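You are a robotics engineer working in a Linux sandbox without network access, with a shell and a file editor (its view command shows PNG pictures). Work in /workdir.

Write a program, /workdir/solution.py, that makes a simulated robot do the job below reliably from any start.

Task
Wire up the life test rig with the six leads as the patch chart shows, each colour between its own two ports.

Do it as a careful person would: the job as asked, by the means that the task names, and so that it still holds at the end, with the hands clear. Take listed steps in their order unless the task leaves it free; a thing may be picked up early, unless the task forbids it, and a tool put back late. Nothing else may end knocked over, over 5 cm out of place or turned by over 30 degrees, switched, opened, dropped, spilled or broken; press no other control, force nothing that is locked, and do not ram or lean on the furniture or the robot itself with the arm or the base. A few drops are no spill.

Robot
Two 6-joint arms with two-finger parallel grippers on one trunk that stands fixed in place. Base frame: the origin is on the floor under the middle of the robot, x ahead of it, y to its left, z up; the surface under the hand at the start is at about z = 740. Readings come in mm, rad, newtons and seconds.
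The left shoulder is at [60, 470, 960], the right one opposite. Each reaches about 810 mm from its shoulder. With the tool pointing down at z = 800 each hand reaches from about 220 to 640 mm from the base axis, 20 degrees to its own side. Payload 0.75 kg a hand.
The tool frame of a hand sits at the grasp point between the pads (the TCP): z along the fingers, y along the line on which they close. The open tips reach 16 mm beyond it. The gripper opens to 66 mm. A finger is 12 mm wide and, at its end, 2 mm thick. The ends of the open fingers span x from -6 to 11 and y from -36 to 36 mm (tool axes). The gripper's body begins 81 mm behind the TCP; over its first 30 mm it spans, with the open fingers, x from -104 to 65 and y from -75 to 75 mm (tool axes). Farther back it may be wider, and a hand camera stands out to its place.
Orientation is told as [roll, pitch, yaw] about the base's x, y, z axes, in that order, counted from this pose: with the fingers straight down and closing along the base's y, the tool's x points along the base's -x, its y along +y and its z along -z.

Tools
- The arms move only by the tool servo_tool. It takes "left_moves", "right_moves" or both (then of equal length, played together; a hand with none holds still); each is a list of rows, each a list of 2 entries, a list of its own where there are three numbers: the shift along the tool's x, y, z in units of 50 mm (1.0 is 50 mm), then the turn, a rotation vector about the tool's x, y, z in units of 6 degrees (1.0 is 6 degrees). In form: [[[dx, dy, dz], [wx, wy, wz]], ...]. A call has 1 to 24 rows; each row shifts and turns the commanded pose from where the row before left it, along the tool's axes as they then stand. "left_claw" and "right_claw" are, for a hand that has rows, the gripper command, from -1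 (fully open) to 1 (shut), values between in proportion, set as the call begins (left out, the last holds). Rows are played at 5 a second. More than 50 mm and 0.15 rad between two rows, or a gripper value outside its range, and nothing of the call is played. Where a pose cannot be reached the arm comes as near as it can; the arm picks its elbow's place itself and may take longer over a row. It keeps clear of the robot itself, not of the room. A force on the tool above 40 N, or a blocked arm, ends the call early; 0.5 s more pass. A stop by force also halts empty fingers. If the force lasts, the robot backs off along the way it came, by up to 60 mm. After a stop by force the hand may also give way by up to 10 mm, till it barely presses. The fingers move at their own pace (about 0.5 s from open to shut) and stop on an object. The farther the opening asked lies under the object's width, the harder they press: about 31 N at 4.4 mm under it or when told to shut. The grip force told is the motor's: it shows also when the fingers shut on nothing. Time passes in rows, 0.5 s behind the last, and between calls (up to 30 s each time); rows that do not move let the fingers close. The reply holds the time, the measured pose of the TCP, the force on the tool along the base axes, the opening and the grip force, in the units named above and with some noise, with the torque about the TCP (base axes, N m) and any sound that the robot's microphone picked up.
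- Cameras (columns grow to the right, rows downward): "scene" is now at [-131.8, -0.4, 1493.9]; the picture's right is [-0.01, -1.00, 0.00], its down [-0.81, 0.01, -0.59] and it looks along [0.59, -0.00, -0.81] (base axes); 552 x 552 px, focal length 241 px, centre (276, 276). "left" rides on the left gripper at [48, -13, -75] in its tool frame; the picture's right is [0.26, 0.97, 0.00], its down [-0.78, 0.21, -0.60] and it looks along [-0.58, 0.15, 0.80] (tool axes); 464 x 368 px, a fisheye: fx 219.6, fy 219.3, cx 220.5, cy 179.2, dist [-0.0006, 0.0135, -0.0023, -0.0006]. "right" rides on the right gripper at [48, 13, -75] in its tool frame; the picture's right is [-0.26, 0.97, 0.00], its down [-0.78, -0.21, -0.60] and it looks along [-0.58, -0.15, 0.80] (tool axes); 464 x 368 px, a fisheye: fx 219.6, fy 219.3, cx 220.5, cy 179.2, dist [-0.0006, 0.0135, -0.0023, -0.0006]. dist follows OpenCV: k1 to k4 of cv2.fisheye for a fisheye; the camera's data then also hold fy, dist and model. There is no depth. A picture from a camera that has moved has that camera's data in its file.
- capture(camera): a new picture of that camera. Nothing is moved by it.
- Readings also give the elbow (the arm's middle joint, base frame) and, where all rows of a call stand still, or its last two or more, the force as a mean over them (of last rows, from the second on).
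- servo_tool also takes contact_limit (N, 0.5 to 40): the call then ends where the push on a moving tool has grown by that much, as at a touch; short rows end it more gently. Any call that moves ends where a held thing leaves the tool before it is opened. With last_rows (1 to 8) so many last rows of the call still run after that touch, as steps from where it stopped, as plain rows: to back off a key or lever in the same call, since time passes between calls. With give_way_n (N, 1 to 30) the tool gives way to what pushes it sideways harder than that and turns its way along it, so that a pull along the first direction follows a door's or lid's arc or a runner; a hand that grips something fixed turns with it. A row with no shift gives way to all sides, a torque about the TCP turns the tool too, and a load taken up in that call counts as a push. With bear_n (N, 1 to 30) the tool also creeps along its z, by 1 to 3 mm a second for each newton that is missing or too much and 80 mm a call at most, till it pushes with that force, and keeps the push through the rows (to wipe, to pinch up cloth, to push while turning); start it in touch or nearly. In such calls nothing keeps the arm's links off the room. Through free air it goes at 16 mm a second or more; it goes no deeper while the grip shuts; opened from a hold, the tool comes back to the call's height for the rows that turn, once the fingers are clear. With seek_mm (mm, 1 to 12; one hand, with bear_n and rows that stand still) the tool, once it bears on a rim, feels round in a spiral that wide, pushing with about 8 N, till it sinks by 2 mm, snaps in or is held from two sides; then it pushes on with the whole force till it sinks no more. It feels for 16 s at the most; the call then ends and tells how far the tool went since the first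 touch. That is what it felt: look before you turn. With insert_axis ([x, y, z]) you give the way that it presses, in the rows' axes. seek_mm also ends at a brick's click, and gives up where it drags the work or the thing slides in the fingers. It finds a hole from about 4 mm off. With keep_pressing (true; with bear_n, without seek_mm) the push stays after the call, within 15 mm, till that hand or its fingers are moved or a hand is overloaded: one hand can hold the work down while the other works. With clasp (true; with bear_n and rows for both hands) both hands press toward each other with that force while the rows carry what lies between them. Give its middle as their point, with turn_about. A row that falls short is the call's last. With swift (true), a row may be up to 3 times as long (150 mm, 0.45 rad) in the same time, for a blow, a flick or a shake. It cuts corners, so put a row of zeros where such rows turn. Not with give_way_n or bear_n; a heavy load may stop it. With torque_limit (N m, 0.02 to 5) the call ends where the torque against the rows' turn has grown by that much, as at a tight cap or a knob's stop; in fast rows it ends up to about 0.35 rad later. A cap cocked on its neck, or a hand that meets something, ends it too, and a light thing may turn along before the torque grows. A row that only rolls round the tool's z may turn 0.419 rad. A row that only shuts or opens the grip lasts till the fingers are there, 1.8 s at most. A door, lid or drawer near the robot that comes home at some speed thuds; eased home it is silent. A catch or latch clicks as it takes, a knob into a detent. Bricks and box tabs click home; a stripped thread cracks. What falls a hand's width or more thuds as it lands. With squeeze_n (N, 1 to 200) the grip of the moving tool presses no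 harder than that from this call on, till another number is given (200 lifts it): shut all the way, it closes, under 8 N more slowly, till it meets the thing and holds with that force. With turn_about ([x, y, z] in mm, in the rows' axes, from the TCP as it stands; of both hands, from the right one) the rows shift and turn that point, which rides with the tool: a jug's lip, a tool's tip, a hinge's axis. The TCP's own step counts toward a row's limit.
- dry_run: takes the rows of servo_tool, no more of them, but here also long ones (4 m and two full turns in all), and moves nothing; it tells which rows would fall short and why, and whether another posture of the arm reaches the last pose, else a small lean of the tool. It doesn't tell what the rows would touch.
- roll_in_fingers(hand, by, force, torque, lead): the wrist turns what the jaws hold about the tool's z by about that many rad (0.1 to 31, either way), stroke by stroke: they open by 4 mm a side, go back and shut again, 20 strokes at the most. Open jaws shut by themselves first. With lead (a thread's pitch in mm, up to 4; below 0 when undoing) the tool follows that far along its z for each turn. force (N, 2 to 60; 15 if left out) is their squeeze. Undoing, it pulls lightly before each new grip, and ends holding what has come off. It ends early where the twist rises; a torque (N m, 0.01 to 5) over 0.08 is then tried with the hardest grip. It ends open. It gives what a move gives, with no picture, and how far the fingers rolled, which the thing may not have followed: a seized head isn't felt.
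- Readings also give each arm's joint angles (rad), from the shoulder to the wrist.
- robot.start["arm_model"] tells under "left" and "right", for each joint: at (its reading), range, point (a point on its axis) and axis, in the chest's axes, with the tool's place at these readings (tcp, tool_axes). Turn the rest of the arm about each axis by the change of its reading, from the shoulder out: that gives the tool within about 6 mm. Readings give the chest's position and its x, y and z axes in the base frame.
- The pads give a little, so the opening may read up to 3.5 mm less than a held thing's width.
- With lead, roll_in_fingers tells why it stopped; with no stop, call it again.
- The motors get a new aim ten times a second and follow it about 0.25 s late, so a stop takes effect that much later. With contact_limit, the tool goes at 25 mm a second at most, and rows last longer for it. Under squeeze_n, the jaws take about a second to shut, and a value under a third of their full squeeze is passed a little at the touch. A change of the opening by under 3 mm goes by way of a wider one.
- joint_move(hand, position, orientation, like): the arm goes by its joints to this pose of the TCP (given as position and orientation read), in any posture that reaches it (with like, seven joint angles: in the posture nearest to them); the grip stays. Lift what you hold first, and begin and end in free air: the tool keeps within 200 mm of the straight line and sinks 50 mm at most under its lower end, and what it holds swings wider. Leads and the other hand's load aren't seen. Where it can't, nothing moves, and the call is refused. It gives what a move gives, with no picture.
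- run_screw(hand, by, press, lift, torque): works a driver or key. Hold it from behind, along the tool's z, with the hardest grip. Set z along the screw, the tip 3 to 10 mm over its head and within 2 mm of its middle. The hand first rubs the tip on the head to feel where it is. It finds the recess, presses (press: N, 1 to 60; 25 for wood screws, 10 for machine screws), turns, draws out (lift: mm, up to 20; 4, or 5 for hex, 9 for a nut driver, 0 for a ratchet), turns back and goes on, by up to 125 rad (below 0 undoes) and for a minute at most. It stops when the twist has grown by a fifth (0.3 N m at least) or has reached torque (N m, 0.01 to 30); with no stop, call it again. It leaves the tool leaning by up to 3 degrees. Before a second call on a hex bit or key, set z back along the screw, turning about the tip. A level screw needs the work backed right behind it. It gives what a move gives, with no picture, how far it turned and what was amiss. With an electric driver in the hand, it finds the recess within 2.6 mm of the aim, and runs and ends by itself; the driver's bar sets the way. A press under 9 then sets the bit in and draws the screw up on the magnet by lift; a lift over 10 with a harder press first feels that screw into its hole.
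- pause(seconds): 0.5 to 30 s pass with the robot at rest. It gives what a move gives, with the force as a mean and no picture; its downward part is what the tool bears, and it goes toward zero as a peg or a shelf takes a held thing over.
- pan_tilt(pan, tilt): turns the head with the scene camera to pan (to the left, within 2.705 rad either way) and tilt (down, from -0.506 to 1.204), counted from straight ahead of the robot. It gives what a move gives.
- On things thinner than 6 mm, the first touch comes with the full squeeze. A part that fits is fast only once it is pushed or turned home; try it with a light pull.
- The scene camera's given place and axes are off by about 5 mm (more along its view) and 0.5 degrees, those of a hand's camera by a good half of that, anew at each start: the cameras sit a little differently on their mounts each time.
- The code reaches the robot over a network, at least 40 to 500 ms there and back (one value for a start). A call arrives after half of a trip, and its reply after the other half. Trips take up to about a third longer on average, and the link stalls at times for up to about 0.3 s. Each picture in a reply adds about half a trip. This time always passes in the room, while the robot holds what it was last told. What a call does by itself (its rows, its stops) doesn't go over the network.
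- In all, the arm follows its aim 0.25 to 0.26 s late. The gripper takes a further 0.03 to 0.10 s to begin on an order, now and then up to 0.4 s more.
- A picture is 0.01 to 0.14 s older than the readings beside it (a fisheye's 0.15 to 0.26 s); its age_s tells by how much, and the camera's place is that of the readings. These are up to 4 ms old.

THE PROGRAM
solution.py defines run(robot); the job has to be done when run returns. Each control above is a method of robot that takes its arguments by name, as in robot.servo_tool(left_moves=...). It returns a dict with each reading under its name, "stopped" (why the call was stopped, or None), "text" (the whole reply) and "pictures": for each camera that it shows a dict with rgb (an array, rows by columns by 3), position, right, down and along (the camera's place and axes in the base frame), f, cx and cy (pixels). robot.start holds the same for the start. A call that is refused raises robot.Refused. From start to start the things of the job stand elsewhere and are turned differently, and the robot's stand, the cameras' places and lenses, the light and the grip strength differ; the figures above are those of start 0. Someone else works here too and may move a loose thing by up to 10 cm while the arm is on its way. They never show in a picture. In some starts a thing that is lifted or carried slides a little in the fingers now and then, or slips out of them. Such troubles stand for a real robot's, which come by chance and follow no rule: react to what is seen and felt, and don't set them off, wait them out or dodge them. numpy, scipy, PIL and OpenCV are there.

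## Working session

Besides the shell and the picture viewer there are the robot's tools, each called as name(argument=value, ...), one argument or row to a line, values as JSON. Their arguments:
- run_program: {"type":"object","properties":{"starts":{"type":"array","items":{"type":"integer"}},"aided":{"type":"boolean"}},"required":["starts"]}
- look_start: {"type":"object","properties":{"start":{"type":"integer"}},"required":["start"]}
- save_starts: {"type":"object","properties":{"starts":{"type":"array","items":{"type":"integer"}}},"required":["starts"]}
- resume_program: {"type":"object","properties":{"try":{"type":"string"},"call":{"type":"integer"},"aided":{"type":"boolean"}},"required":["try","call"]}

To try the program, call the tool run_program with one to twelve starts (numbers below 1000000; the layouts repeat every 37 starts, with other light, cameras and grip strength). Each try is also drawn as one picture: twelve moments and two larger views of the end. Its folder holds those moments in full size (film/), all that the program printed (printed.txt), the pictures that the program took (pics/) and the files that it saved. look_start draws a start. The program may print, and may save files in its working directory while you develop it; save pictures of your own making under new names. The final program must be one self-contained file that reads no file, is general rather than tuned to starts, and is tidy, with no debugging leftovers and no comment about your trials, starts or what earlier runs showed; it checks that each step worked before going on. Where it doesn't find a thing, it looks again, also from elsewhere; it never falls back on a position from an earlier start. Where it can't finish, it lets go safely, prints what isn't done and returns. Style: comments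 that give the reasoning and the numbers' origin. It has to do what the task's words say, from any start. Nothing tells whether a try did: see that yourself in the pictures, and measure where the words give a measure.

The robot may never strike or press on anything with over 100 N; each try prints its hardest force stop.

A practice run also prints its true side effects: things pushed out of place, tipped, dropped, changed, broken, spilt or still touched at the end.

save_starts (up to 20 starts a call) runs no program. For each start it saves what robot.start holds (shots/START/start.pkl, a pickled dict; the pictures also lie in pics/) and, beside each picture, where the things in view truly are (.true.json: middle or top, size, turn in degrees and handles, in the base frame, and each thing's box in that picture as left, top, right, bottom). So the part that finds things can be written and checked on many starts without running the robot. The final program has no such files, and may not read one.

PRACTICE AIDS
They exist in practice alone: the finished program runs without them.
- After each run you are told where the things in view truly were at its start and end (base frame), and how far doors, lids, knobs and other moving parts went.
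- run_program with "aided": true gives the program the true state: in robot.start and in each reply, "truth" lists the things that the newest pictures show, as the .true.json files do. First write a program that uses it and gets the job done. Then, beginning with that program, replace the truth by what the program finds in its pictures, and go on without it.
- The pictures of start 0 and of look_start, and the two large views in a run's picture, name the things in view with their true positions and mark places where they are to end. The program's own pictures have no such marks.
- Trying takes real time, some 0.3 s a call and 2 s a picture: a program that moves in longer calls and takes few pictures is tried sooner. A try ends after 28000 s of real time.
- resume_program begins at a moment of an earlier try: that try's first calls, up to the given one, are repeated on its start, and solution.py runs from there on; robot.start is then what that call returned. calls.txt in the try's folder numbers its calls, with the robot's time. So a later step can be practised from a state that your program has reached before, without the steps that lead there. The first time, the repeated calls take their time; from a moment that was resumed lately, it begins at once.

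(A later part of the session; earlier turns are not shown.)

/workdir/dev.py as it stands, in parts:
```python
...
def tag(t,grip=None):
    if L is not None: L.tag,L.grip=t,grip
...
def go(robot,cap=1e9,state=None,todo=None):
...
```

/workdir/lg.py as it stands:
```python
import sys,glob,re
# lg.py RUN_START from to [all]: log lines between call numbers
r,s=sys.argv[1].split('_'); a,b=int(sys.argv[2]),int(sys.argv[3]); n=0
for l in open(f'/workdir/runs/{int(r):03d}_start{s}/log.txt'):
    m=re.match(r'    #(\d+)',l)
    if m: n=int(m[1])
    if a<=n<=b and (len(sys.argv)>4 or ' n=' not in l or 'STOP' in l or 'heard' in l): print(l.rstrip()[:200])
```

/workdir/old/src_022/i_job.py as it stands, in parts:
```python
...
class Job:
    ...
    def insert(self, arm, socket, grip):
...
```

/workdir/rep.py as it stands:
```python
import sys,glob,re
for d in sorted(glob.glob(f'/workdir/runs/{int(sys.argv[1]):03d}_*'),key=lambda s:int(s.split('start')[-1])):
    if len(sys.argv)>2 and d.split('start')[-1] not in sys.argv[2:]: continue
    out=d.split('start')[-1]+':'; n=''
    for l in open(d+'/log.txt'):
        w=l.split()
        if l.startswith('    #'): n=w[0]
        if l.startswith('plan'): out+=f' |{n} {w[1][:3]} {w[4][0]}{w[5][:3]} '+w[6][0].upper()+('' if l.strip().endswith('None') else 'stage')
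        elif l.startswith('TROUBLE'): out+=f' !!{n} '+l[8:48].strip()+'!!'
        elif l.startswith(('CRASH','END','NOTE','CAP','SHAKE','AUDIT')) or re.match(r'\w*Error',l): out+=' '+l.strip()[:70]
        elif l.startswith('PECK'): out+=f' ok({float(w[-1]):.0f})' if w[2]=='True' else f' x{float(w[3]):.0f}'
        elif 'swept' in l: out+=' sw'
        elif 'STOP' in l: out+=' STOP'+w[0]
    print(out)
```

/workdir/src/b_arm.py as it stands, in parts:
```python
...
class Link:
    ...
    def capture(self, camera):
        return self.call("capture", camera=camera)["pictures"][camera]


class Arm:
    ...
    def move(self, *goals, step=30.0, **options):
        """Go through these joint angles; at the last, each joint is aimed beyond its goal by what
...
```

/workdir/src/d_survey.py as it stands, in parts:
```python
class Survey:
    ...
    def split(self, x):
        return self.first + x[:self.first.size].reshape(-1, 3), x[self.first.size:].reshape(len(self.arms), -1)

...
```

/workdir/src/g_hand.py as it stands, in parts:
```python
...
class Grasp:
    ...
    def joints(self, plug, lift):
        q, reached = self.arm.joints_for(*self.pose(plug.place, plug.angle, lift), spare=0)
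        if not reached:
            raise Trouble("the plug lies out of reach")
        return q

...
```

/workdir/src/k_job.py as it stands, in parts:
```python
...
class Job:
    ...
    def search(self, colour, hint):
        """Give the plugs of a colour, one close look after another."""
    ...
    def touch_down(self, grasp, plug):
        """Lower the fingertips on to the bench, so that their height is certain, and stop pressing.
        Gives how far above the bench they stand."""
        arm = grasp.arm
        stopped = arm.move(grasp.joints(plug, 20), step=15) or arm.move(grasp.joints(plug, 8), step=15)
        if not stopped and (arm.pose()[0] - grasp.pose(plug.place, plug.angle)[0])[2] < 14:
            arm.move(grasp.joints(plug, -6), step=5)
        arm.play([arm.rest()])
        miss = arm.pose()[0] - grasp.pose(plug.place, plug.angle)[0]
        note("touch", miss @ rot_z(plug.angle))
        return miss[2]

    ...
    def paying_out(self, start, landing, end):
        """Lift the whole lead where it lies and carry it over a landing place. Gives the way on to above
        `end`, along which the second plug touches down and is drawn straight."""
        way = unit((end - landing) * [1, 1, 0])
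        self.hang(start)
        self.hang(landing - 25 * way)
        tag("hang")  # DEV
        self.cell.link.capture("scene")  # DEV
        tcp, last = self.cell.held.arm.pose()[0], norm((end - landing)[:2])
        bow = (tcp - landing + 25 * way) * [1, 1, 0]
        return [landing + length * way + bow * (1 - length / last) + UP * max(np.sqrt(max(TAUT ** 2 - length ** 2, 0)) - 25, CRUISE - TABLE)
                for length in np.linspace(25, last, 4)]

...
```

```bash
cd /workdir && python - <<'E'
import glob,re,numpy as np
rows=[]
for d in glob.glob('runs/02[3-7]_*'):
    try: L=open(d+'/log.txt').read().split('\n')
    except: continue
    for i,l in enumerate(L):
        if l.startswith('touch'):
            m=re.search(r'\] (\w) n=\d+ \((\S+) (\S+) (\S+)\) F \((\S+) (\S+) (\S+)\)',L[i-2])
            if m:
                x,y=float(m[2]),float(m[3]); sy=470 if m[1]=='l' else -470
                rows.append((np.hypot(x-60,y-sy),float(m[7]),'STOP' in L[i-2],float(l.split()[-1][:-1])))
R=np.array(rows); print(len(R))
for a,b in((0,280),(280,330),(330,400),(400,500),(500,600),(600,800)):
    s=R[(R[:,0]>=a)&(R[:,0]<b)]
    if len(s): print(a,b,len(s),np.percentile(s[:,1],[0,10,50,90,100]),s[:,2].sum(),np.percentile(s[:,3],[0,10,50,90,100]).round(1))
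E
```

```text
208
0 280 19 [ 3.   5.8 18.  29.  33. ] 4.0 [-4.1 -3.3 -1.2  0.2  0.5]
280 330 51 [ 7. 13. 18. 28. 32.] 0.0 [-4.1 -3.1 -1.1  0.4 32.5]
330 400 68 [ 4.  12.  18.5 26.  34. ] 0.0 [-3.2 -2.  -0.4  1.  35.2]
400 500 52 [ 6. 10. 15. 19. 23.] 0.0 [-4.1 -2.5 -0.8  0.9  1.3]
500 600 11 [ 7.  9. 14. 16. 17.] 0.0 [-1.3 -1.2  0.2  1.9  7.7]
600 800 7 [ 7.   7.   9.  12.6 15. ] 0.0 [-2.8 -2.2  0.   1.1  1.9]
```

```bash
cd /workdir && python sh.py 1 3 27_1 13 17 31 27_7 12 15 19 27_9 12 16 29
```

```text
(no output)
```

View /workdir/v/a.png

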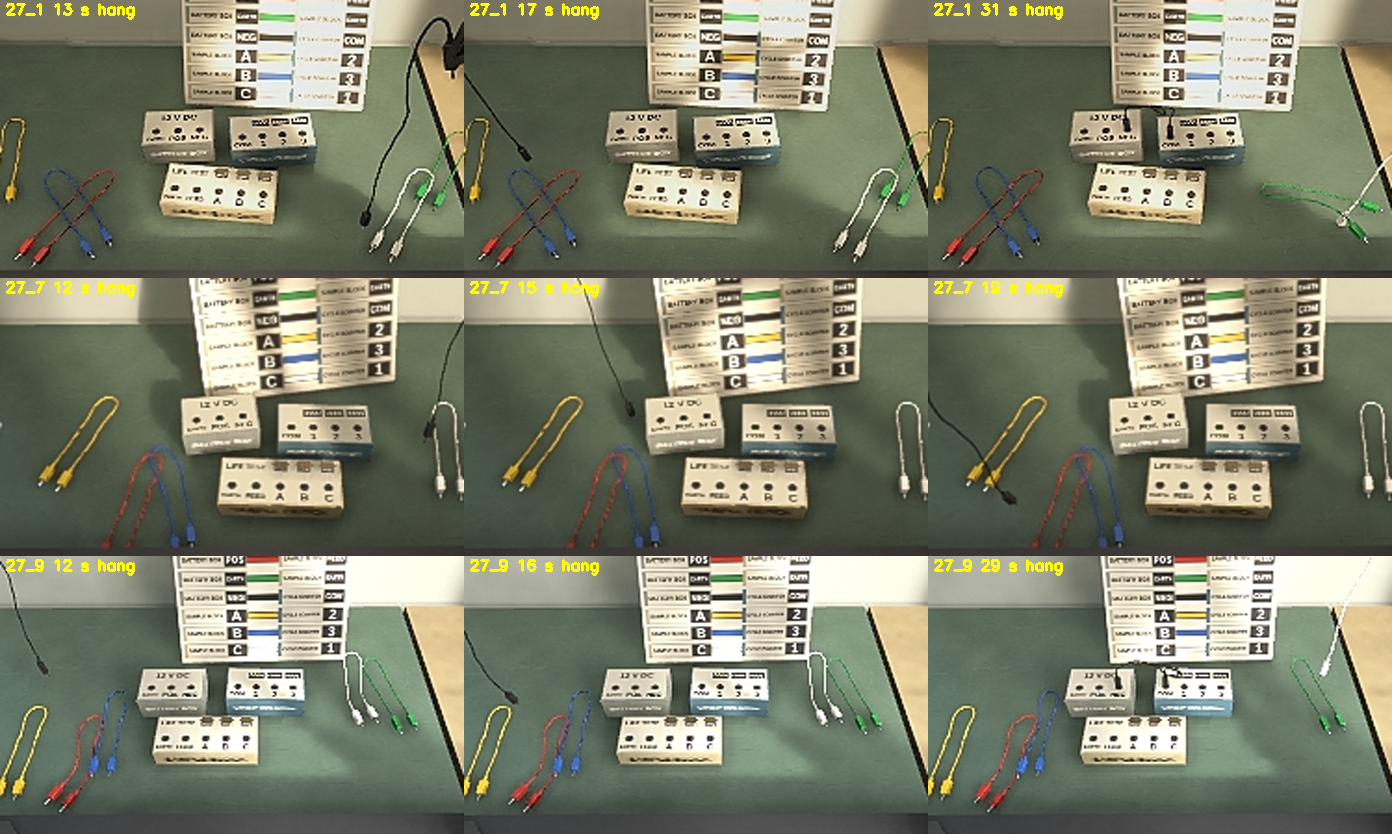

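```bash
cd /workdir && python - <<'E'
s=open('src/k_job.py').read()
s=s.replace("""            arm.move(grasp.joints(plug, -6), step=5)
""","""            # The farther the arm reaches, the softer it is and the deeper it has to aim.
            arm.move(grasp.joints(plug, -2 - norm((plug.place - arm.shoulder)[:2]) / 120), step=5)
""")
s=s.replace("""        tag("hang")  # DEV
        self.cell.link.capture("scene")  # DEV
""","")
open('src/k_job.py','w').write(s)
E
cat > solution.py <<'E'
import sys; sys.path.insert(0,'/workdir')
from dev import *
def run(robot): go(robot, cap=1600)
E
```

```text
(no output)
```

run_program(
  starts=[37,38,39,40,41,42,43,44,45,46,47,48],
  aided=true,
)

```text
start 37: the program ran to its end; ended at 1605 s after 740 calls; force stops 0; side effects: none; picture: runs/028_start37/film.png
truly, at the start (base frame, mm): red lead middle [570.0, 244.0, 743.0]; red plug middle [445.0, 282.0, 746.0], turned -98.0 degrees; red plug middle [443.0, 243.0, 747.0], turned -100.0 degrees; green lead middle [640.0, -417.0, 743.0]; green plug middle [516.0, -451.0, 747.0], turned -68.0 degrees; green plug middle [531.0, -485.0, 746.0], turned -67.0 degrees; black lead middle [549.0, -299.0, 743.0]; black plug middle [442.0, -224.0, 746.0], turned -110.0 degrees; black plug middle [430.0, -260.0, 746.0], turned -110.0 degrees; yellow lead middle [459.0, 324.0, 743.0]; yellow plug middle [338.0, 367.0, 746.0], turned -101.0 degrees; yellow plug middle [331.0, 330.0, 746.0], turned -101.0 degrees; blue lead middle [454.0, 206.0, 743.0]; blue plug middle [326.0, 209.0, 746.0], turned -79.0 degrees; blue plug middle [331.0, 171.0, 746.0], turned -80.0 degrees; white lead middle [537.0, -406.0, 743.0]
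truly, at the end (base frame, mm): red lead middle [569.0, 243.0, 743.0]; green lead middle [636.0, -412.0, 743.0]; green plug middle [530.0, -485.0, 746.0], turned -65.0 degrees; black lead middle [600.0, -117.0, 832.0]; black plug middle [606.0, -125.0, 813.0], turned -92.0 degrees; black plug middle [608.0, -40.0, 813.0], turned -176.0 degrees; yellow lead middle [532.0, -138.0, 832.0]; yellow plug middle [460.0, -62.0, 798.0], turned 97.0 degrees; yellow plug middle [602.0, -209.0, 813.0], turned 59.0 degrees; blue lead middle [496.0, -472.0, 754.0]; blue plug middle [588.0, -518.0, 746.0], turned 1.0 degrees; blue plug middle [481.0, -414.0, 747.0], turned 88.0 degrees; white lead middle [544.0, -195.0, 804.0]; white plug middle [604.0, -167.0, 813.0], turned -99.0 degrees; white plug middle [468.0, -148.0, 798.0], turned 91.0 degrees
filled 6

start 38: the program ran to its end; ended at 1558 s after 911 calls; force stops 1, the hardest at 40 N; side effects: none; picture: runs/028_start38/film.png
truly, at the start (base frame, mm): red lead middle [366.0, 350.0, 743.0]; red plug middle [262.0, 426.0, 746.0], turned -114.0 degrees; red plug middle [246.0, 391.0, 746.0], turned -116.0 degrees; green lead middle [485.0, -426.0, 743.0]; green plug middle [390.0, -340.0, 747.0], turned -125.0 degrees; green plug middle [369.0, -372.0, 746.0], turned -124.0 degrees; black lead middle [375.0, -151.0, 743.0]; black plug middle [251.0, -111.0, 746.0], turned -91.0 degrees; black plug middle [250.0, -149.0, 746.0], turned -91.0 degrees; yellow lead middle [506.0, 536.0, 743.0]; yellow plug middle [378.0, 530.0, 746.0], turned -79.0 degrees; yellow plug middle [385.0, 493.0, 746.0], turned -79.0 degrees; blue lead middle [375.0, 372.0, 744.0]; blue plug middle [262.0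, 310.0, 747.0], turned -51.0 degrees; blue plug middle [288.0, 279.0, 746.0], turned -59.0 degrees; white lead middle [374.0, -316.0, 743.0]
truly, at the end (base frame, mm): red lead middle [456.0, 83.0, 844.0]; red plug middle [369.0, 110.0, 798.0], turned 84.0 degrees; green lead middle [484.0, 133.0, 841.0]; green plug middle [374.0, 153.0, 798.0], turned 85.0 degrees; black lead middle [499.0, 74.0, 832.0]; black plug middle [493.0, 24.0, 813.0], turned 92.0 degrees; black plug middle [514.0, 115.0, 813.0], turned -177.0 degrees; yellow lead middle [422.0, -37.0, 810.0]; yellow plug middle [366.0, 67.0, 798.0], turned 99.0 degrees; yellow plug middle [500.0, -60.0, 813.0], turned -172.0 degrees; blue lead middle [439.0, -74.0, 814.0]; blue plug middle [504.0, -101.0, 813.0], turned -88.0 degrees; blue plug middle [362.0, 25.0, 798.0], turned -3.0 degrees; white lead middle [440.0, -69.0, 814.0]; white plug middle [358.0, -18.0, 798.0], turned 86.0 degrees; white plug middle [497.0, -18.0, 813.0], turned -84.0 degrees
filled 12

start 39: the program ran to its end; ended at 1600 s after 973 calls; force stops 0; side effects: lt green lead a is still touched; picture: runs/028_start39/film.png
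truly, at the start (base frame, mm): red lead middle [364.0, 365.0, 743.0]; red plug middle [239.0, 336.0, 746.0], turned -69.0 degrees; red plug middle [253.0, 301.0, 746.0], turned -69.0 degrees; green lead middle [491.0, -403.0, 743.0]; green plug middle [377.0, -344.0, 746.0], turned -109.0 degrees; green plug middle [365.0, -380.0, 746.0], turned -109.0 degrees; black lead middle [420.0, -149.0, 743.0]; black plug middle [293.0, -131.0, 746.0], turned -90.0 degrees; black plug middle [294.0, -169.0, 746.0], turned -90.0 degrees; yellow lead middle [496.0, 557.0, 743.0]; yellow plug middle [373.0, 519.0, 746.0], turned -64.0 degrees; yellow plug middle [389.0, 485.0, 746.0], turned -64.0 degrees; blue lead middle [480.0, 246.0, 743.0]; blue plug middle [361.0, 272.0, 746.0], turned -105.0 degrees; blue plug middle [351.0, 236.0, 746.0], turned -105.0 degrees; white lead middle [544.0, -321.0, 743.0]
truly, at the end (base frame, mm): red lead middle [456.0, 168.0, 830.0]; red plug middle [353.0, 119.0, 798.0], turned 170.0 degrees; red plug middle [496.0, 153.0, 813.0], turned -89.0 degrees; green lead middle [437.0, 159.0, 822.0]; green plug middle [358.0, 162.0, 798.0], turned 85.0 degrees; green plug middle [495.0, 198.0, 813.0], turned -180.0 degrees; black lead middle [441.0, 121.0, 831.0]; black plug middle [497.0, 108.0, 813.0], turned 94.0 degrees; black plug middle [493.0, 33.0, 813.0], turned 3.0 degrees; yellow lead middle [426.0, 12.0, 804.0]; yellow plug middle [349.0, 76.0, 799.0], turned 9.0 degrees; yellow plug middle [493.0, -51.0, 813.0], turned -174.0 degrees; blue lead middle [455.0, -27.0, 868.0]; blue plug middle [344.0, 33.0, 798.0], turned 86.0 degrees; blue plug middle [494.0, -94.0, 814.0], turned -90.0 degrees; white lead middle [441.0, -53.0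, 822.0]
filled 11

start 40: the program ran to its end; ended at 1602 s after 935 calls; force stops 3, the hardest at 40 N; side effects: lt red lead a is still touched; picture: runs/028_start40/film.png
truly, at the start (base frame, mm): red lead middle [584.0, 478.0, 744.0]; red plug middle [496.0, 392.0, 746.0], turned -62.0 degrees; green lead middle [461.0, -328.0, 743.0]; green plug middle [331.0, -328.0, 746.0], turned -74.0 degrees; green plug middle [341.0, -364.0, 746.0], turned -74.0 degrees; black lead middle [500.0, -192.0, 748.0]; black plug middle [400.0, -114.0, 746.0], turned -120.0 degrees; black plug middle [381.0, -146.0, 746.0], turned -120.0 degrees; yellow lead middle [597.0, 471.0, 744.0]; yellow plug middle [484.0, 533.0, 746.0], turned -115.0 degrees; yellow plug middle [473.0, 498.0, 747.0], turned -110.0 degrees; blue lead middle [407.0, 350.0, 743.0]; blue plug middle [277.0, 352.0, 746.0], turned -74.0 degrees; blue plug middle [288.0, 315.0, 746.0], turned -74.0 degrees; white lead middle [616.0, -171.0, 743.0]; white plug middle [502.0, -230.0, 746.0], turned -54.0 degrees
truly, at the end (base frame, mm): red lead middle [460.0, -258.0, 1021.0]; red plug middle [382.0, -283.0, 1165.0], turned 26.0 degrees; red plug middle [472.0, -236.0, 804.0], turned 25.0 degrees; green lead middle [457.0, -312.0, 743.0]; green plug middle [330.0, -327.0, 746.0], turned -70.0 degrees; green plug middle [341.0, -361.0, 746.0], turned -65.0 degrees; black lead middle [562.0, 91.0, 826.0]; black plug middle [554.0, 20.0, 813.0], turned 85.0 degrees; black plug middle [553.0, 125.0, 813.0], turned -177.0 degrees; yellow lead middle [487.0, -77.0, 821.0]; yellow plug middle [417.0, 55.0, 805.0], turned 100.0 degrees; yellow plug middle [565.0, -63.0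, 814.0], turned -175.0 degrees; blue lead middle [481.0, -172.0, 781.0]; blue plug middle [454.0, -289.0, 751.0], turned 67.0 degrees; blue plug middle [570.0, -105.0, 813.0], turned 0.0 degrees; white lead middle [523.0, -96.0, 818.0]
filled 7

start 41: the program ran to its end; ended at 1604 s after 1020 calls; force stops 0; side effects: lt red lead a is still touched; picture: runs/028_start41/film.png
truly, at the start (base frame, mm): red lead middle [377.0, 360.0, 743.0]; red plug middle [249.0, 349.0, 746.0], turned -76.0 degrees; red plug middle [258.0, 312.0, 746.0], turned -76.0 degrees; green lead middle [407.0, -409.0, 743.0]; green plug middle [283.0, -380.0, 746.0], turned -95.0 degrees; green plug middle [280.0, -418.0, 746.0], turned -95.0 degrees; black lead middle [370.0, -126.0, 743.0]; black plug middle [248.0, -111.0, 746.0], turned -53.0 degrees; black plug middle [271.0, -141.0, 746.0], turned -53.0 degrees; yellow lead middle [358.0, 492.0, 743.0]; yellow plug middle [230.0, 488.0, 746.0], turned -80.0 degrees; yellow plug middle [237.0, 450.0, 746.0], turned -80.0 degrees; blue lead middle [549.0, 244.0, 743.0]; blue plug middle [425.0, 276.0, 746.0], turned -96.0 degrees; blue plug middle [421.0, 239.0, 746.0], turned -96.0 degrees; white lead middle [451.0, -323.0, 743.0]
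truly, at the end (base frame, mm): red lead middle [511.0, 201.0, 789.0]; red plug middle [389.0, 331.0, 789.0], turned -35.0 degrees; red plug middle [503.0, 111.0, 813.0], turned -88.0 degrees; green lead middle [410.0, -411.0, 743.0]; green plug middle [289.0, -380.0, 746.0], turned -95.0 degrees; green plug middle [280.0, -418.0, 746.0], turned -95.0 degrees; black lead middle [524.0, 27.0, 828.0]; black plug middle [493.0, -17.0, 813.0], turned -13.0 degrees; black plug middle [513.0, 67.0, 813.0], turned 93.0 degrees; yellow lead middle [448.0, 1.0, 846.0]; yellow plug middle [353.0, 42.0, 798.0], turned -82.0 degrees; yellow plug middle [493.0, -101.0, 813.0], turned -180.0 degrees; blue lead middle [479.0, -175.0, 796.0]; blue plug middle [332.0, -257.0, 746.0], turned 110.0 degrees; blue plug middle [493.0, -143.0, 813.0], turned -2.0 degrees; white lead middle [421.0, -105.0, 805.0]
filled 8

start 42: the program ran to its end; ended at 1603 s after 873 calls; force stops 0; side effects: none; picture: runs/028_start42/film.png
truly, at the start (base frame, mm): red lead middle [580.0, 329.0, 743.0]; red plug middle [471.0, 396.0, 746.0], turned -113.0 degrees; red plug middle [456.0, 361.0, 746.0], turned -113.0 degrees; green lead middle [443.0, -411.0, 743.0]; green plug middle [315.0, -400.0, 746.0], turned -86.0 degrees; green plug middle [317.0, -438.0, 746.0], turned -86.0 degrees; black lead middle [592.0, -301.0, 743.0]; black plug middle [503.0, -209.0, 746.0], turned -127.0 degrees; black plug middle [480.0, -239.0, 746.0], turned -127.0 degrees; yellow lead middle [418.0, 453.0, 743.0]; yellow plug middle [293.0, 483.0, 746.0], turned -95.0 degrees; yellow plug middle [289.0, 446.0, 746.0], turned -95.0 degrees; blue lead middle [490.0, 275.0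, 743.0]; blue plug middle [369.0, 317.0, 746.0], turned -101.0 degrees; blue plug middle [362.0, 280.0, 746.0], turned -101.0 degrees; white lead middle [425.0, -199.0, 743.0]
truly, at the end (base frame, mm): red lead middle [578.0, 328.0, 743.0]; red plug middle [454.0, 358.0, 746.0], turned -109.0 degrees; green lead middle [443.0, -411.0, 743.0]; green plug middle [315.0, -400.0, 746.0], turned -86.0 degrees; green plug middle [317.0, -438.0, 746.0], turned -87.0 degrees; black lead middle [587.0, 69.0, 834.0]; black plug middle [543.0, -17.0, 813.0], turned -101.0 degrees; black plug middle [554.0, 63.0, 813.0], turned 8.0 degrees; yellow lead middle [504.0, -24.0, 863.0]; yellow plug middle [410.0, 47.0, 798.0], turned -80.0 degrees; yellow plug middle [543.0, -101.0, 813.0], turned -92.0 degrees; blue lead middle [493.0, -49.0, 835.0]; blue plug middle [404.0, 5.0, 798.0], turned 84.0 degrees; blue plug middle [543.0, -143.0, 813.0], turned 0.0 degrees; white lead middle [512.0, -95.0, 831.0]; white plug middle [543.0, -59.0, 813.0], turned -94.0 degrees
filled 8

start 43: the program ran to its end; ended at 1601 s after 861 calls; force stops 2, the hardest at 44 N; side effects: lt green lead b is still touched; picture: runs/028_start43/film.png
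truly, at the start (base frame, mm): red lead middle [445.0, 418.0, 743.0]; red plug middle [334.0, 482.0, 746.0], turned -111.0 degrees; red plug middle [320.0, 447.0, 746.0], turned -111.0 degrees; green lead middle [423.0, -289.0, 743.0]; green plug middle [320.0, -213.0, 746.0], turned -118.0 degrees; green plug middle [302.0, -247.0, 746.0], turned -118.0 degrees; black lead middle [480.0, -75.0, 743.0]; black plug middle [354.0, -56.0, 746.0], turned -61.0 degrees; black plug middle [373.0, -89.0, 746.0], turned -61.0 degrees; yellow lead middle [571.0, 519.0, 743.0]; yellow plug middle [452.0, 568.0, 746.0], turned -104.0 degrees; yellow plug middle [443.0, 531.0, 746.0], turned -104.0 degrees; blue lead middle [500.0, 338.0, 743.0]; blue plug middle [375.0, 369.0, 746.0], turned -95.0 degrees; blue plug middle [372.0, 331.0, 746.0], turned -95.0 degrees; white lead middle [573.0, -190.0, 743.0]
truly, at the end (base frame, mm): red lead middle [523.0, 230.0, 823.0]; red plug middle [564.0, 208.0, 813.0], turned -154.0 degrees; red plug middle [411.0, 193.0, 798.0], turned 91.0 degrees; green lead middle [530.0, 276.0, 821.0]; green plug middle [565.0, 253.0, 813.0], turned -59.0 degrees; green plug middle [415.0, 232.0, 823.0], turned 95.0 degrees; black lead middle [579.0, 87.0, 839.0]; black plug middle [551.0, 80.0, 813.0], turned -5.0 degrees; black plug middle [562.0, 163.0, 813.0], turned -175.0 degrees; yellow lead middle [524.0, 86.0, 854.0]; yellow plug middle [412.0, 150.0, 798.0], turned 35.0 degrees; yellow plug middle [545.0, -4.0, 813.0], turned 14.0 degrees; blue lead middle [517.0, 54.0, 860.0]; blue plug middle [412.0, 107.0, 798.0], turned 110.0 degrees; blue plug middle [542.0, -46.0, 813.0], turned -177.0 degrees; white lead middle [490.0,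 45.0, 821.0]
filled 11

start 44: the program ran to its end; ended at 1602 s after 905 calls; force stops 3, the hardest at 40 N; side effects: none; picture: runs/028_start44/film.png
truly, at the start (base frame, mm): red lead middle [329.0, 236.0, 743.0]; red plug middle [208.0, 277.0, 746.0], turned -100.0 degrees; red plug middle [201.0, 239.0, 746.0], turned -99.0 degrees; green lead middle [428.0, -469.0, 743.0]; green plug middle [310.0, -418.0, 746.0], turned -105.0 degrees; green plug middle [300.0, -454.0, 746.0], turned -105.0 degrees; black lead middle [438.0, -228.0, 743.0]; black plug middle [307.0, -231.0, 746.0], turned -64.0 degrees; black plug middle [324.0, -265.0, 746.0], turned -64.0 degrees; yellow lead middle [486.0, 361.0, 743.0]; yellow plug middle [371.0, 417.0, 746.0], turned -108.0 degrees; yellow plug middle [359.0, 381.0, 746.0], turned -108.0 degrees; blue lead middle [350.0, 178.0, 744.0]; blue plug middle [219.0, 154.0, 746.0], turned -75.0 degrees; blue plug middle [239.0, 130.0, 746.0], turned -81.0 degrees; white lead middle [464.0, -370.0, 743.0]
truly, at the end (base frame, mm): red lead middle [329.0, 232.0, 743.0]; red plug middle [209.0, 274.0, 746.0], turned -111.0 degrees; red plug middle [201.0, 239.0, 746.0], turned -100.0 degrees; green lead middle [428.0, -469.0, 743.0]; green plug middle [310.0, -418.0, 746.0], turned -105.0 degrees; green plug middle [300.0, -454.0, 746.0], turned -105.0 degrees; black lead middle [419.0, 256.0, 755.0]; black plug middle [462.0, 328.0, 748.0], turned -96.0 degrees; black plug middle [404.0, 278.0, 755.0], turned 137.0 degrees; yellow lead middle [404.0, -407.0, 758.0]; yellow plug middle [530.0, -468.0, 748.0], turned 16.0 degrees; yellow plug middle [365.0, -318.0, 747.0], turned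 87.0 degrees; blue lead middle [396.0, -146.0, 849.0]; blue plug middle [315.0, -71.0, 798.0], turned -119.0 degrees; blue plug middle [438.0, -178.0, 813.0], turned 177.0 degrees; white lead middle [429.0, -158.0, 827.0]
filled 4

start 45: the program ran to its end; ended at 1360 s after 813 calls; force stops 11, the hardest at 56 N; side effects: none; picture: runs/028_start45/film.png
truly, at the start (base frame, mm): red lead middle [464.0, 416.0, 743.0]; red plug middle [338.0, 438.0, 746.0], turned -91.0 degrees; red plug middle [337.0, 400.0, 746.0], turned -91.0 degrees; green lead middle [556.0, -358.0, 743.0]; green plug middle [436.0, -312.0, 746.0], turned -102.0 degrees; green plug middle [428.0, -349.0, 746.0], turned -102.0 degrees; black lead middle [479.0, -158.0, 743.0]; black plug middle [376.0, -82.0, 746.0], turned -93.0 degrees; black plug middle [374.0, -120.0, 746.0], turned -93.0 degrees; yellow lead middle [490.0, 525.0, 743.0]; yellow plug middle [362.0, 516.0, 746.0], turned -77.0 degrees; yellow plug middle [371.0, 479.0, 746.0], turned -77.0 degrees; blue lead middle [390.0, 257.0, 743.0]; blue plug middle [283.0, 328.0, 746.0], turned -115.0 degrees; blue plug middle [267.0, 294.0, 746.0], turned -115.0 degrees; white lead middle [397.0, -183.0, 743.0]
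truly, at the end (base frame, mm): red lead middle [460.0, 195.0, 807.0]; red plug middle [361.0, 119.0, 798.0], turned 172.0 degrees; green lead middle [458.0, 134.0, 818.0]; green plug middle [366.0, 162.0, 798.0], turned 80.0 degrees; green plug middle [517.0, 221.0, 813.0], turned 32.0 degrees; black lead middle [504.0, 119.0, 837.0]; black plug middle [485.0, 16.0, 813.0], turned 89.0 degrees; yellow lead middle [440.0, 13.0, 806.0]; yellow plug middle [486.0, -68.0, 813.0], turned 2.0 degrees; yellow plug middle [356.0, 76.0, 798.0], turned 105.0 degrees; blue lead middle [389.0, 246.0, 743.0]; blue plug middle [279.0, 299.0, 746.0], turned -111.0 degrees; blue plug middle [266.0, 289.0, 746.0], turned -117.0 degrees; white lead middle [425.0, -54.0, 807.0]; white plug middle [347.0, -9.0, 798.0], turned 81.0 degrees; white plug middle [486.0, -26.0, 813.0], turned -179.0 degrees
filled 10

start 46: the program ran to its end; ended at 1601 s after 1026 calls; force stops 0; side effects: lt green lead a is still touched; picture: runs/028_start46/film.png
truly, at the start (base frame, mm): red lead middle [378.0, 381.0, 743.0]; red plug middle [265.0, 417.0, 746.0], turned -117.0 degrees; red plug middle [248.0, 383.0, 746.0], turned -117.0 degrees; green lead middle [568.0, -310.0, 743.0]; green plug middle [440.0, -318.0, 746.0], turned -77.0 degrees; green plug middle [448.0, -356.0, 746.0], turned -77.0 degrees; black lead middle [437.0, -166.0, 743.0]; black plug middle [335.0, -92.0, 746.0], turned -123.0 degrees; black plug middle [314.0, -124.0, 746.0], turned -123.0 degrees; yellow lead middle [405.0, 520.0, 743.0]; yellow plug middle [277.0, 534.0, 746.0], turned -88.0 degrees; yellow plug middle [278.0, 496.0, 746.0], turned -88.0 degrees; blue lead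 middle [457.0, 338.0, 743.0]; blue plug middle [330.0, 352.0, 746.0], turned -88.0 degrees; blue plug middle [331.0, 314.0, 746.0], turned -88.0 degrees; white lead middle [589.0, -242.0, 743.0]
truly, at the end (base frame, mm): red lead middle [457.0, 235.0, 809.0]; red plug middle [375.0, 154.0, 798.0], turned -89.0 degrees; green lead middle [455.0, 202.0, 825.0]; green plug middle [371.0, 203.0, 810.0], turned 89.0 degrees; green plug middle [506.0, 243.0, 813.0], turned 98.0 degrees; black lead middle [557.0, 76.0, 814.0]; black plug middle [509.0, 46.0, 813.0], turned -177.0 degrees; black plug middle [507.0, 152.0, 813.0], turned 178.0 degrees; yellow lead middle [463.0, 35.0, 832.0]; yellow plug middle [506.0, -38.0, 813.0], turned 2.0 degrees; yellow plug middle [374.0, 111.0, 798.0], turned 109.0 degrees; blue lead middle [461.0, 8.0, 834.0]; blue plug middle [374.0, 68.0, 798.0], turned -85.0 degrees; blue plug middle [505.0, -80.0, 813.0], turned 93.0 degrees; white lead middle [433.0, -43.0, 804.0]; white plug middle [374.0, 25.0, 798.0], turned 180.0 degrees
filled 11

start 47: the program ran to its end; ended at 1602 s after 877 calls; force stops 0; side effects: lt red lead a is still touched; picture: runs/028_start47/film.png
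truly, at the start (base frame, mm): red lead middle [352.0, 322.0, 743.0]; red plug middle [247.0, 395.0, 746.0], turned -116.0 degrees; red plug middle [230.0, 361.0, 746.0], turned -116.0 degrees; green lead middle [438.0, -379.0, 743.0]; green plug middle [312.0, -344.0, 746.0], turned -95.0 degrees; green plug middle [312.0, -383.0, 746.0], turned -101.0 degrees; black lead middle [496.0, -178.0, 743.0]; black plug middle [384.0, -117.0, 746.0], turned -110.0 degrees; black plug middle [371.0, -153.0, 746.0], turned -110.0 degrees; yellow lead middle [463.0, 469.0, 743.0]; yellow plug middle [343.0, 513.0, 746.0], turned -101.0 degrees; yellow plug middle [335.0, 476.0, 746.0], turned -101.0 degrees; blue lead middle [379.0, 231.0, 743.0]; blue plug middle [271.0, 299.0, 746.0], turned -114.0 degrees; blue plug middle [256.0, 264.0, 746.0], turned -114.0 degrees; white lead middle [363.0, -331.0, 743.0]
truly, at the end (base frame, mm): red lead middle [459.0, 181.0, 824.0]; red plug middle [370.0, 98.0, 820.0], turned 176.0 degrees; red plug middle [513.0, 186.0, 813.0], turned -90.0 degrees; green lead middle [437.0, -377.0, 743.0]; green plug middle [311.0, -347.0, 746.0], turned -105.0 degrees; green plug middle [312.0, -383.0, 746.0], turned -100.0 degrees; black lead middle [576.0, 116.0, 828.0]; black plug middle [515.0, 141.0, 813.0], turned 4.0 degrees; black plug middle [508.0, 44.0, 813.0], turned 1.0 degrees; yellow lead middle [446.0, 43.0, 817.0]; yellow plug middle [367.0, 56.0, 798.0], turned 91.0 degrees; yellow plug middle [510.0, -40.0, 813.0], turned -179.0 degrees; blue lead middle [439.0, 1.0, 832.0]; blue plug middle [511.0, -82.0, 813.0], turned 6.0 degrees; blue plug middle [364.0, 13.0, 798.0], turned 87.0 degrees; white lead middle [448.0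, -56.0, 802.0]
filled 9

start 48: the program ran to its end; ended at 1601 s after 905 calls; force stops 1, the hardest at 517 N; side effects: lt blue lead b is still touched; lt blue lead b does not stay where it was left; picture: runs/028_start48/film.png
truly, at the start (base frame, mm): red lead middle [362.0, 303.0, 743.0]; red plug middle [257.0, 377.0, 746.0], turned -117.0 degrees; red plug middle [240.0, 343.0, 746.0], turned -117.0 degrees; green lead middle [359.0, -186.0, 743.0]; green plug middle [236.0, -223.0, 746.0], turned -65.0 degrees; green plug middle [252.0, -257.0, 746.0], turned -65.0 degrees; black lead middle [391.0, -81.0, 743.0]; black plug middle [282.0, -124.0, 746.0], turned -59.0 degrees; black plug middle [301.0, -157.0, 746.0], turned -59.0 degrees; yellow lead middle [366.0, 580.0, 743.0]; yellow plug middle [256.0, 515.0, 746.0], turned -51.0 degrees; yellow plug middle [280.0, 485.0, 746.0], turned -51.0 degrees; blue lead middle [397.0, 252.0, 744.0]; blue plug middle [285.0, 255.0, 746.0], turned -110.0 degrees; blue plug middle [272.0, 219.0, 746.0], turned -110.0 degrees; white lead middle [454.0, -307.0, 743.0]
truly, at the end (base frame, mm): red lead middle [352.0, 287.0, 743.0]; red plug middle [258.0, 372.0, 746.0], turned -141.0 degrees; red plug middle [240.0, 343.0, 746.0], turned -117.0 degrees; green lead middle [347.0, -168.0, 743.0]; green plug middle [234.0, -223.0, 746.0], turned -64.0 degrees; green plug middle [253.0, -255.0, 746.0], turned -48.0 degrees; black lead middle [547.0, 49.0, 828.0]; black plug middle [493.0, 33.0, 813.0], turned -90.0 degrees; black plug middle [510.0, 126.0, 813.0], turned 94.0 degrees; blue lead middle [463.0, 8.0, 842.0]; blue plug middle [493.0, -93.0, 813.0], turned 1.0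 degrees; blue plug middle [368.0, 65.0, 824.0], turned 94.0 degrees; white lead middle [448.0, -53.0, 821.0]; white plug middle [369.0, 22.0, 798.0], turned 90.0 degrees; white plug middle [493.0, -9.0, 813.0], turned -90.0 degrees; sample block middle [377.0, 108.0, 766.0], turned -87.0 degrees
filled 5
```

```bash
cd /workdir; python rep.py 28 | sed -e 's/ok(-\?[01])/ok/g'
```

```text
37: |#33 bla bNEG Rstage |#53 bla bNEG R x2 ok |#96 bla cCOM Rstage |#114 bla cCOM R ok |#148 whi c1 R ok |#184 whi sC Rstage |#202 whi sC R x2 ok |#245 yel c2 Lstage |#270 yel c2 R x1 x2 x2 x1 x2 x1 !!#333 the plug does not go in!! |#345 yel c2 R x1 ok |#386 yel sA Rstage |#407 yel sA R ok |#441 blu c3 Lstage |#464 blu c3 R !!#480 the panel is not where it was!! |#522 blu c3 R !!#540 the panel is not where it was!! |#582 blu c3 R !!#598 the panel is not where it was!! |#640 blu c3 R !!#658 the panel is not where it was!! |#700 blu c3 R !!#716 the panel is not where it was!! CAP END 6 t 1604.60 cpu 185.57
38: |#37 bla bNEG Rstage |#62 bla bNEG L x2 x1 x1 x1 x1 x1 !!#127 the plug does not go in!! |#139 bla bNEG L |#163 bla bNEG L ok |#193 bla cCOM Lstage |#211 bla cCOM L x1 x1 x1 x1 x0 x1 !!#274 the plug does not go in!! |#285 bla cCOM L x0 ok |#330 whi c1 R ok |#362 whi sC Rstage |#380 whi sC R ok |#412 yel c2 Lstage |#435 yel c2 Rstage |#455 yel c2 R ok |#487 yel sA R ok |#518 blu c3 Lstage |#539 blu c3 R ok |#580 blu sB R ok |#612 red bPOS L !!#623 the fingers closed to 1.6 mm, not on a p!! |#628 red bPOS L STOP#634 x-1 x-2 x-2 x-1 ok |#699 red sFEE Lstage |#717 red sFEE L x0 ok |#761 gre bEAR Rstage |#786 gre bEAR Lstage |#806 gre bEAR L x-0 x-0 ok |#861 gre sEAR Lstage |#879 gre sEAR L ok END 12 t 1557.30 cpu 131.92
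39: |#37 bla bNEG Rstage |#57 bla bNEG Lstage |#79 bla bNEG L |#103 bla bNEG L ok |#135 bla cCOM L |#157 bla cCOM L ok |#186 whi c1 R ok |#219 whi sC Rstage |#237 whi sC R ok |#271 yel c2 Lstage |#292 yel c2 R |#317 yel c2 R |#341 yel c2 R ok |#371 yel sA R x1 x1 x1 x1 x1 x1 !!#434 the plug does not go in!! |#445 yel sA R x-1 x-0 ok |#497 blu c3 Lstage |#518 blu c3 R x0 x0 x0 x-0 x0 ok |#611 blu sB R ok |#643 red bPOS L ok |#676 red sFEE Lstage |#697 red sFEE L x1 ok |#739 gre bEAR Rstage |#762 gre bEAR Rstage |#782 gre bEAR Rstage |#802 gre bEAR Rstage |#822 gre bEAR Rstage |#846 gre bEAR Rstage |#866 gre bEAR Lstage |#892 gre bEAR L x-0 ok |#935 gre sEAR Lstage |#953 gre sEAR L CAP END 11 t 1600.40 cpu 145.20
40: |#37 bla bNEG Rstage |#57 bla bNEG Lstage |#78 bla bNEG L ok |#110 bla cCOM Lstage |#128 bla cCOM L ok |#161 whi c1 Rstage |#181 whi c1 R x6 x2 ok |#250 whi sC Rstage |#268 whi sC R ok |#298 yel c2 Lstage |#319 yel c2 R x2 x2 x2 x2 x2 x2 !!#384 the plug does not go in!! |#396 yel c2 R x2 ok |#436 yel sA R x-1 x-1 x-1 x-3 sw sw sw x-1 x-0 !!#522 the plug does not go in!! |#533 yel sA R x5 sw sw sw x11 !!#608 the plug does not go in!! |#619 yel sA R x13 STOP#661 STOP#662 STOP#663 |#671 blu c3 Lstage |#696 blu c3 R !!#711 the panel is not where it was!! |#753 blu c3 R !!#770 the panel is not where it was!! |#812 blu c3 R ok |#851 blu sB Rstage !!#862 something lies under the fingers!! |#867 blu sB Rstage |#886 blu sB R !!#894 something lies under the fingers!! |#900 blu sB R !!#907 something lies under the fingers!! |#913 red bPOS Rstage !!#920 something lies under the fingers!! |#925 red bPOS Rstage CAP END 7 t 1602.20 cpu 174.41
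41: |#37 bla bNEG Rstage |#60 bla bNEG Lstage |#80 bla bNEG L |#104 bla bNEG L x1 x1 x2 x3 x21 !!#176 the plug does not go in!! |#188 bla bNEG L |#212 bla bNEG L x-0 x-0 ok |#268 bla cCOM Lstage |#287 bla cCOM L x0 x1 ok |#339 whi c1 R x5 x6 !!#391 the plug does not go in!! |#403 whi c1 R x2 ok |#447 whi sC Rstage |#465 whi sC R x1 ok |#508 yel c2 Lstage |#531 yel c2 Rstage |#554 yel c2 R ok |#586 yel sA R x1 x1 x1 x1 x2 x3 !!#659 the plug does not go in!! |#670 yel sA R ok |#706 blu c3 Lstage |#729 blu c3 Rstage |#751 blu c3 R x2 ok |#801 blu sB Rstage |#819 blu sB Rstage |#837 blu sB Rstage |#855 blu sB Rstage |#873 blu sB Rstage |#891 blu sB Rstage |#909 blu sB Rstage |#927 blu sB Rstage |#945 blu sB Rstage |#965 red bPOS L x1 x0 ok |#1011 red sFEE Lstage CAP END 8 t 1603.90 cpu 141.95
42: |#37 bla bNEG Rstage |#57 bla bNEG Lstage |#78 bla bNEG Lstage |#99 bla bNEG L x5 sw x5 !!#154 the plug does not go in!! |#166 bla bNEG L ok |#197 bla cCOM Lstage |#215 bla cCOM L ok |#247 whi c1 R ok |#279 whi sC Rstage |#297 whi sC R ok |#328 yel c2 Lstage |#348 yel c2 Rstage |#369 yel c2 R x2 x2 x2 x2 x1 x2 !!#437 the plug does not go in!! |#449 yel c2 R x3 x3 x4 sw x3 x3 x3 !!#536 the plug does not go in!! |#548 yel c2 R x1 x1 x1 x1 x1 x1 !!#616 the plug does not go in!! |#628 yel c2 R ok |#658 yel sA Rstage |#676 yel sA R x1 ok |#716 blu c3 Lstage |#736 blu c3 Lstage |#756 blu c3 Rstage |#777 blu c3 R x1 ok |#822 blu sB Rstage |#840 blu sB R ok CAP END 8 t 1602.80 cpu 126.24
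43: |#33 bla bNEG Rstage |#55 bla bNEG Lstage |#77 bla bNEG L ok |#109 bla cCOM Lstage |#128 bla cCOM L ok |#161 whi c1 Rstage |#181 whi c1 R x5 x1 x1 x0 x0 x1 !!#261 the plug does not go in!! |#273 whi c1 R ok(-2) |#308 whi sC Rstage |#326 whi sC R ok |#355 yel c2 Lstage |#380 yel c2 R |#404 yel c2 R ok |#439 yel sA R !!#443 the plug is gone!! |#449 yel sA Rstage |#467 yel sA R ok |#499 blu c3 Lstage |#524 blu c3 R x2 ok |#565 blu sB R x1 x1 x1 ok |#627 red bPOS L ok |#660 red sFEE Lstage |#678 red sFEE L ok |#712 gre bEAR Rstage STOP#718 !!#720 something lies under the fingers!! |#725 gre bEAR Rstage STOP#731 !!#733 something lies under the fingers!! |#738 gre bEAR Rstage |#758 gre bEAR Lstage |#779 gre bEAR L x2 ok |#825 gre sEAR Lstage |#843 gre sEAR L CAP END 11 t 1600.70 cpu 133.85
44: |#37 bla bNEG Rstage |#60 bla bNEG Lstage STOP#74 |#80 bla bNEG L x1 x1 x1 x1 x1 x1 !!#148 the plug does not go in!! |#160 bla bNEG L !!#174 the fingers closed to 0.2 mm, not on a p!! |#179 bla bNEG L x0 x0 x0 x0 x-0 x0 !!#245 the plug does not go in!! |#257 bla bNEG L x1 x2 x1 x1 x1 x1 !!#318 the plug does not go in!! |#330 bla bNEG L x-0 x0 x-3 sw sw sw x-3 !!#397 the plug does not go in!! |#411 whi c1 R x2 ok |#453 whi sC Rstage |#471 whi sC R x2 x2 ok |#525 yel c2 Lstage |#545 yel c2 Lstage STOP#559 |#565 yel c2 Lstage |#585 yel c2 Lstage !!#596 the fingers closed to 0.1 mm, not on a p!! |#601 yel c2 Lstage |#620 yel c2 Lstage STOP#626 !!#628 something lies under the fingers!! |#633 yel c2 Rstage !!#645 the fingers closed to 2.5 mm, not on a p!! |#651 yel c2 Lstage |#672 yel c2 Rstage |#693 yel c2 R !!#696 the plug is gone!! |#701 yel c2 Rstage |#721 yel c2 R |#747 blu c3 Lstage |#767 blu c3 Lstage |#787 blu c3 Lstage |#807 blu c3 R x1 ok |#853 blu sB Rstage |#871 blu sB R ok |#904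 red bPOS L CAP END 4 t 1601.40 cpu 134.25
45: |#37 bla bNEG Rstage |#57 bla bNEG Lstage |#79 bla bNEG L ok |#115 bla cCOM L ok |#154 whi c1 Rstage |#174 whi c1 R ok |#205 whi sC R ok |#235 yel c2 Lstage |#258 yel c2 Rstage |#278 yel c2 R ok |#313 yel sA Rstage |#331 yel sA R x2 ok |#370 blu c3 Lstage STOP#376 !!#378 something lies under the fingers!! |#383 blu c3 Lstage STOP#389 !!#391 something lies under the fingers!! |#396 blu c3 Lstage STOP#402 !!#404 something lies under the fingers!! |#409 blu c3 Lstage STOP#415 !!#417 something lies under the fingers!! |#422 blu c3 Lstage STOP#428 !!#430 something lies under the fingers!! |#435 red bPOS L ok |#469 red sFEE Lstage |#487 red sFEE L ok |#522 gre bEAR Rstage |#542 gre bEAR Lstage STOP#558 |#564 gre bEAR L x0 x1 x1 x0 x1 x1 !!#626 the plug does not go in!! |#638 gre bEAR L |#662 gre bEAR L ok |#697 gre sEAR Lstage |#715 gre sEAR L ok |#751 blu c3 Lstage STOP#757 !!#759 something lies under the fingers!! |#764 blu c3 Lstage STOP#770 !!#772 something lies under the fingers!! |#777 blu c3 Lstage STOP#783 !!#785 something lies under the fingers!! |#790 blu c3 Lstage STOP#796 !!#798 something lies under the fingers!! |#803 blu c3 Lstage STOP#809 !!#811 something lies under the fingers!! END 10 t 1360.00 cpu 154.54
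46: |#36 bla bNEG Lstage |#58 bla bNEG L x1 ok |#102 bla cCOM Lstage |#120 bla cCOM Lstage |#138 bla cCOM L ok |#170 whi c1 Rstage |#190 whi c1 R ok |#221 whi sC Rstage |#239 whi sC R ok |#273 yel c2 Lstage |#296 yel c2 R !!#300 the plug is gone!! |#305 yel c2 Rstage |#325 yel c2 R ok |#358 yel sA Rstage |#376 yel sA R ok |#411 blu c3 Lstage |#434 blu c3 Rstage |#454 blu c3 R x2 x2 x3 x2 x3 x2 !!#519 the plug does not go in!! |#531 blu c3 R |#555 blu c3 R |#579 blu c3 R x1 x1 ok |#629 blu sB R ok |#661 red bPOS L ok |#695 red sFEE Lstage |#713 red sFEE L ok |#751 gre bEAR Rstage |#772 gre bEAR Lstage |#793 gre bEAR L |#817 gre bEAR L ok |#860 gre sEAR L !!#864 the plug lies otherwise than it seemed!! |#869 gre sEAR Lstage |#887 gre sEAR L x-0 x0 x0 x2 x0 x1 !!#947 the plug does not go in!! |#958 gre sEAR L x10 sw sw sw CAP END 11 t 1601.30 cpu 146.76
47: |#37 bla bNEG Rstage |#58 bla bNEG Lstage |#79 bla bNEG L ok |#110 bla cCOM L ok |#142 whi c1 R ok |#174 whi sC Rstage |#192 whi sC R |#214 whi sC R |#236 whi sC R |#258 whi sC R |#280 whi sC R |#302 whi sC R x1 x1 x1 x1 x1 ok |#375 yel c2 Lstage |#398 yel c2 Rstage |#419 yel c2 R ok |#450 yel sA R x0 x0 ok(-2) |#503 blu c3 Lstage |#526 blu c3 R x1 x1 x1 x1 x1 x1 !!#590 the plug does not go in!! |#602 blu c3 R x18 !!#642 the plug does not go in!! |#656 blu c3 R |#680 blu c3 R ok |#711 blu sB Rstage |#729 blu sB R ok |#763 red bPOS L x1 x0 ok |#817 red sFEE Lstage !!#821 the plug lies otherwise than it seemed!! |#829 red sFEE Lstage |#847 red sFEE L x0 x0 CAP END 9 t 1601.50 cpu 127.04
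48: |#36 bla bNEG Rstage |#56 bla bNEG Lstage |#77 bla bNEG L x4 sw x5 !!#128 the plug does not go in!! |#140 bla bNEG L x3 x3 x4 sw x4 !!#213 the plug does not go in!! |#225 bla bNEG L |#250 bla bNEG L ok |#282 bla cCOM Lstage |#300 bla cCOM Lstage |#318 bla cCOM Lstage |#336 bla cCOM Lstage |#354 bla cCOM L x5 x3 ok |#427 whi c1 R ok |#458 whi sC Rstage |#476 whi sC R x1 ok |#520 yel c2 Lstage |#545 yel c2 R STOP#570 !!#570 the hand met something!! |#611 yel c2 R !!#621 the fingers closed to 0.0 mm, not on a p!! !!#626 no plug to be had!! !!#628 no plug to be had!! !!#632 no plug to be had!! |#637 blu c3 Lstage |#660 blu c3 Rstage |#679 blu c3 R x-1 x-5 sw sw sw !!#727 the panel is not where it was!! |#770 blu c3 Rstage !!#778 something lies under the fingers!! |#784 blu c3 R !!#799 the panel is not where it was!! |#844 blu c3 R ok |#875 blu sB Rstage |#893 blu sB R CAP END 5 t 1601.40 cpu 173.67
```

```bash
cd /workdir && python lg.py 28_48 545 574 all; grep -n "^570\b\|^569\b" runs/028_start48/calls.txt | cut -c1-900; ls runs/028_start48/ | head -20
```

```text
    #545 pic 71 right inspect
inspect right (294 -170 746) [[(282 -165) -1.79 0.68] [(294 -134) 2.10 0.62] [(273 -242) -1.73 0.62] [(325 -232) -1.40 0.54] [(320 -194) -1.22 0.49]]
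plan yellow lead in counter 2 right (282 -165) -1.79 0.65 None
    #546 [899.0] r n=5 (281 -162 792) F (-7.0 -14.0 2.00) op 26.60
    #547 [899.9] r n=1 (281 -162 791) F (-7.0 -13.0 3.0) op 26.60
    #548 pic 72 right hover
hover [[(1.19 1.19) -2.87 0.62]]
    #549 [906.5] r n=24 (279 -179 926) F (10.0 4.0 -2.00) op 26.60
    #550 [909.0] r n=9 (277 -187 791) F (-7.0 -8.0 4.0) op 26.60
    #551 [909.9] r n=1 (278 -187 790) F (-6.0 -6.0 4.0) op 26.60
    #552 pic 73 right hover
hover [[(-1.97 -3.1) 2.88 0.77]]
    #553 [916.4] r n=24 (285 -168 932) F (-10.0 -11.0 -2.00) op 26.60
    #554 [919.1] r n=10 (287 -161 792) F (3.0 3.0 2.00) op 26.60
    #555 [920.0] r n=1 (287 -162 790) F (2.00 4.0 4.0) op 26.60
    #556 pic 74 right hover
hover [[(1.70 -2.89) -0.30 0.61]]
    #557 [922.0] r n=3 (286 -165 774) F (-8.0 -12.0 4.0) op 26.60
    #558 [923.1] r n=2 (286 -162 759) F (-8.0 -11.0 5.0) op 26.60
    #559 [924.6] r n=4 (286 -165 751) F (5.0 7.0 9.0) op 26.50
    #560 [925.6] r n=1 (286 -165 751) F (-3.0 -8.0 4.0) op 26.50
touch (-0.23 0.74 -2.35)
    #561 [926.9] r n=1 (286 -166 751) F (-2.00 -4.0 3.0) op 11.70
    #562 [927.8] r n=1 (286 -166 751) F (-0.00 -6.0 2.00) op 11.80
    #563 pic 75 right grip
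grip (26.8 0.00 28.8) (28.7 0.17 30.2) (0.80 0.00 0.60) 4.61
landing 7.92
land at (374 -330 746)
    #564 [932.5] r n=15 (231 -234 1198) F (3.0 6.0 8.0) op 11.60
    #565 [934.4] r n=6 (287 -384 1196) F (4.0 2.00 4.0) op 11.70
insert (0.96 0.69 1.59 -1.45 0.53 1.87)
    #566 [940.1] r n=24 (483 -43.9 931) F (5.0 9.0 0.00) op 11.70
    #567 [941.6] r n=4 (484 -45.1 855) F (2.00 2.00 4.0) op 11.70
    #568 [942.5] r n=1 (484 -45.6 854) F (1.00 1.00 4.0) op 11.70
    #569 pic 76 right yellow
  marks 8 2
sight goal (0.90 -0.44 1.48) tip (27.4 -0.40 29.2) 3.87 off (7.2 -0.95 16.9)
  miss (3.6 -3.5) 16.86
    #570 [945.6] r n=6 (489 -60 843) F (-2.00 -2.00 -2.00) op 12.00 STOP stopped in row 6 (right hand): the force on the tool passed its limit at 517 N (the readings are from after th
TROUBLE the hand met something
staging 23.31
lay (414 -250) 2.36
landing 116.29
    #571 [952.0] r n=21 (440 -129 1211) F (-7.0 -7.0 -12.0) op 12.00
    #572 [954.8] r n=9 (560 -362 1200) F (-7.0 -0.00 -4.0) op 12.00
    #573 [959.7] r n=20 (452 -286 798) F (4.0 1.00 5.0) op 12.00
    #574 [961.0] r n=3 (417 -262 773) F (13.0 3.0 -6.0) op 12.00
569:569 942.8 s capture
570:570 945.6 s servo_tool
calls.txt
film
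film.png
log.txt
pics
pics.pkl
printed.txt
solution.py
state137.pkl
state222.pkl
state247.pkl
state279.pkl
state297.pkl
state31.pkl
state315.pkl
state333.pkl
state351.pkl
state422.pkl
state455.pkl
state473.pkl
```

```bash
cd /workdir && python sh.py 1 3 28_48 71:80
```

```text
(no output)
```

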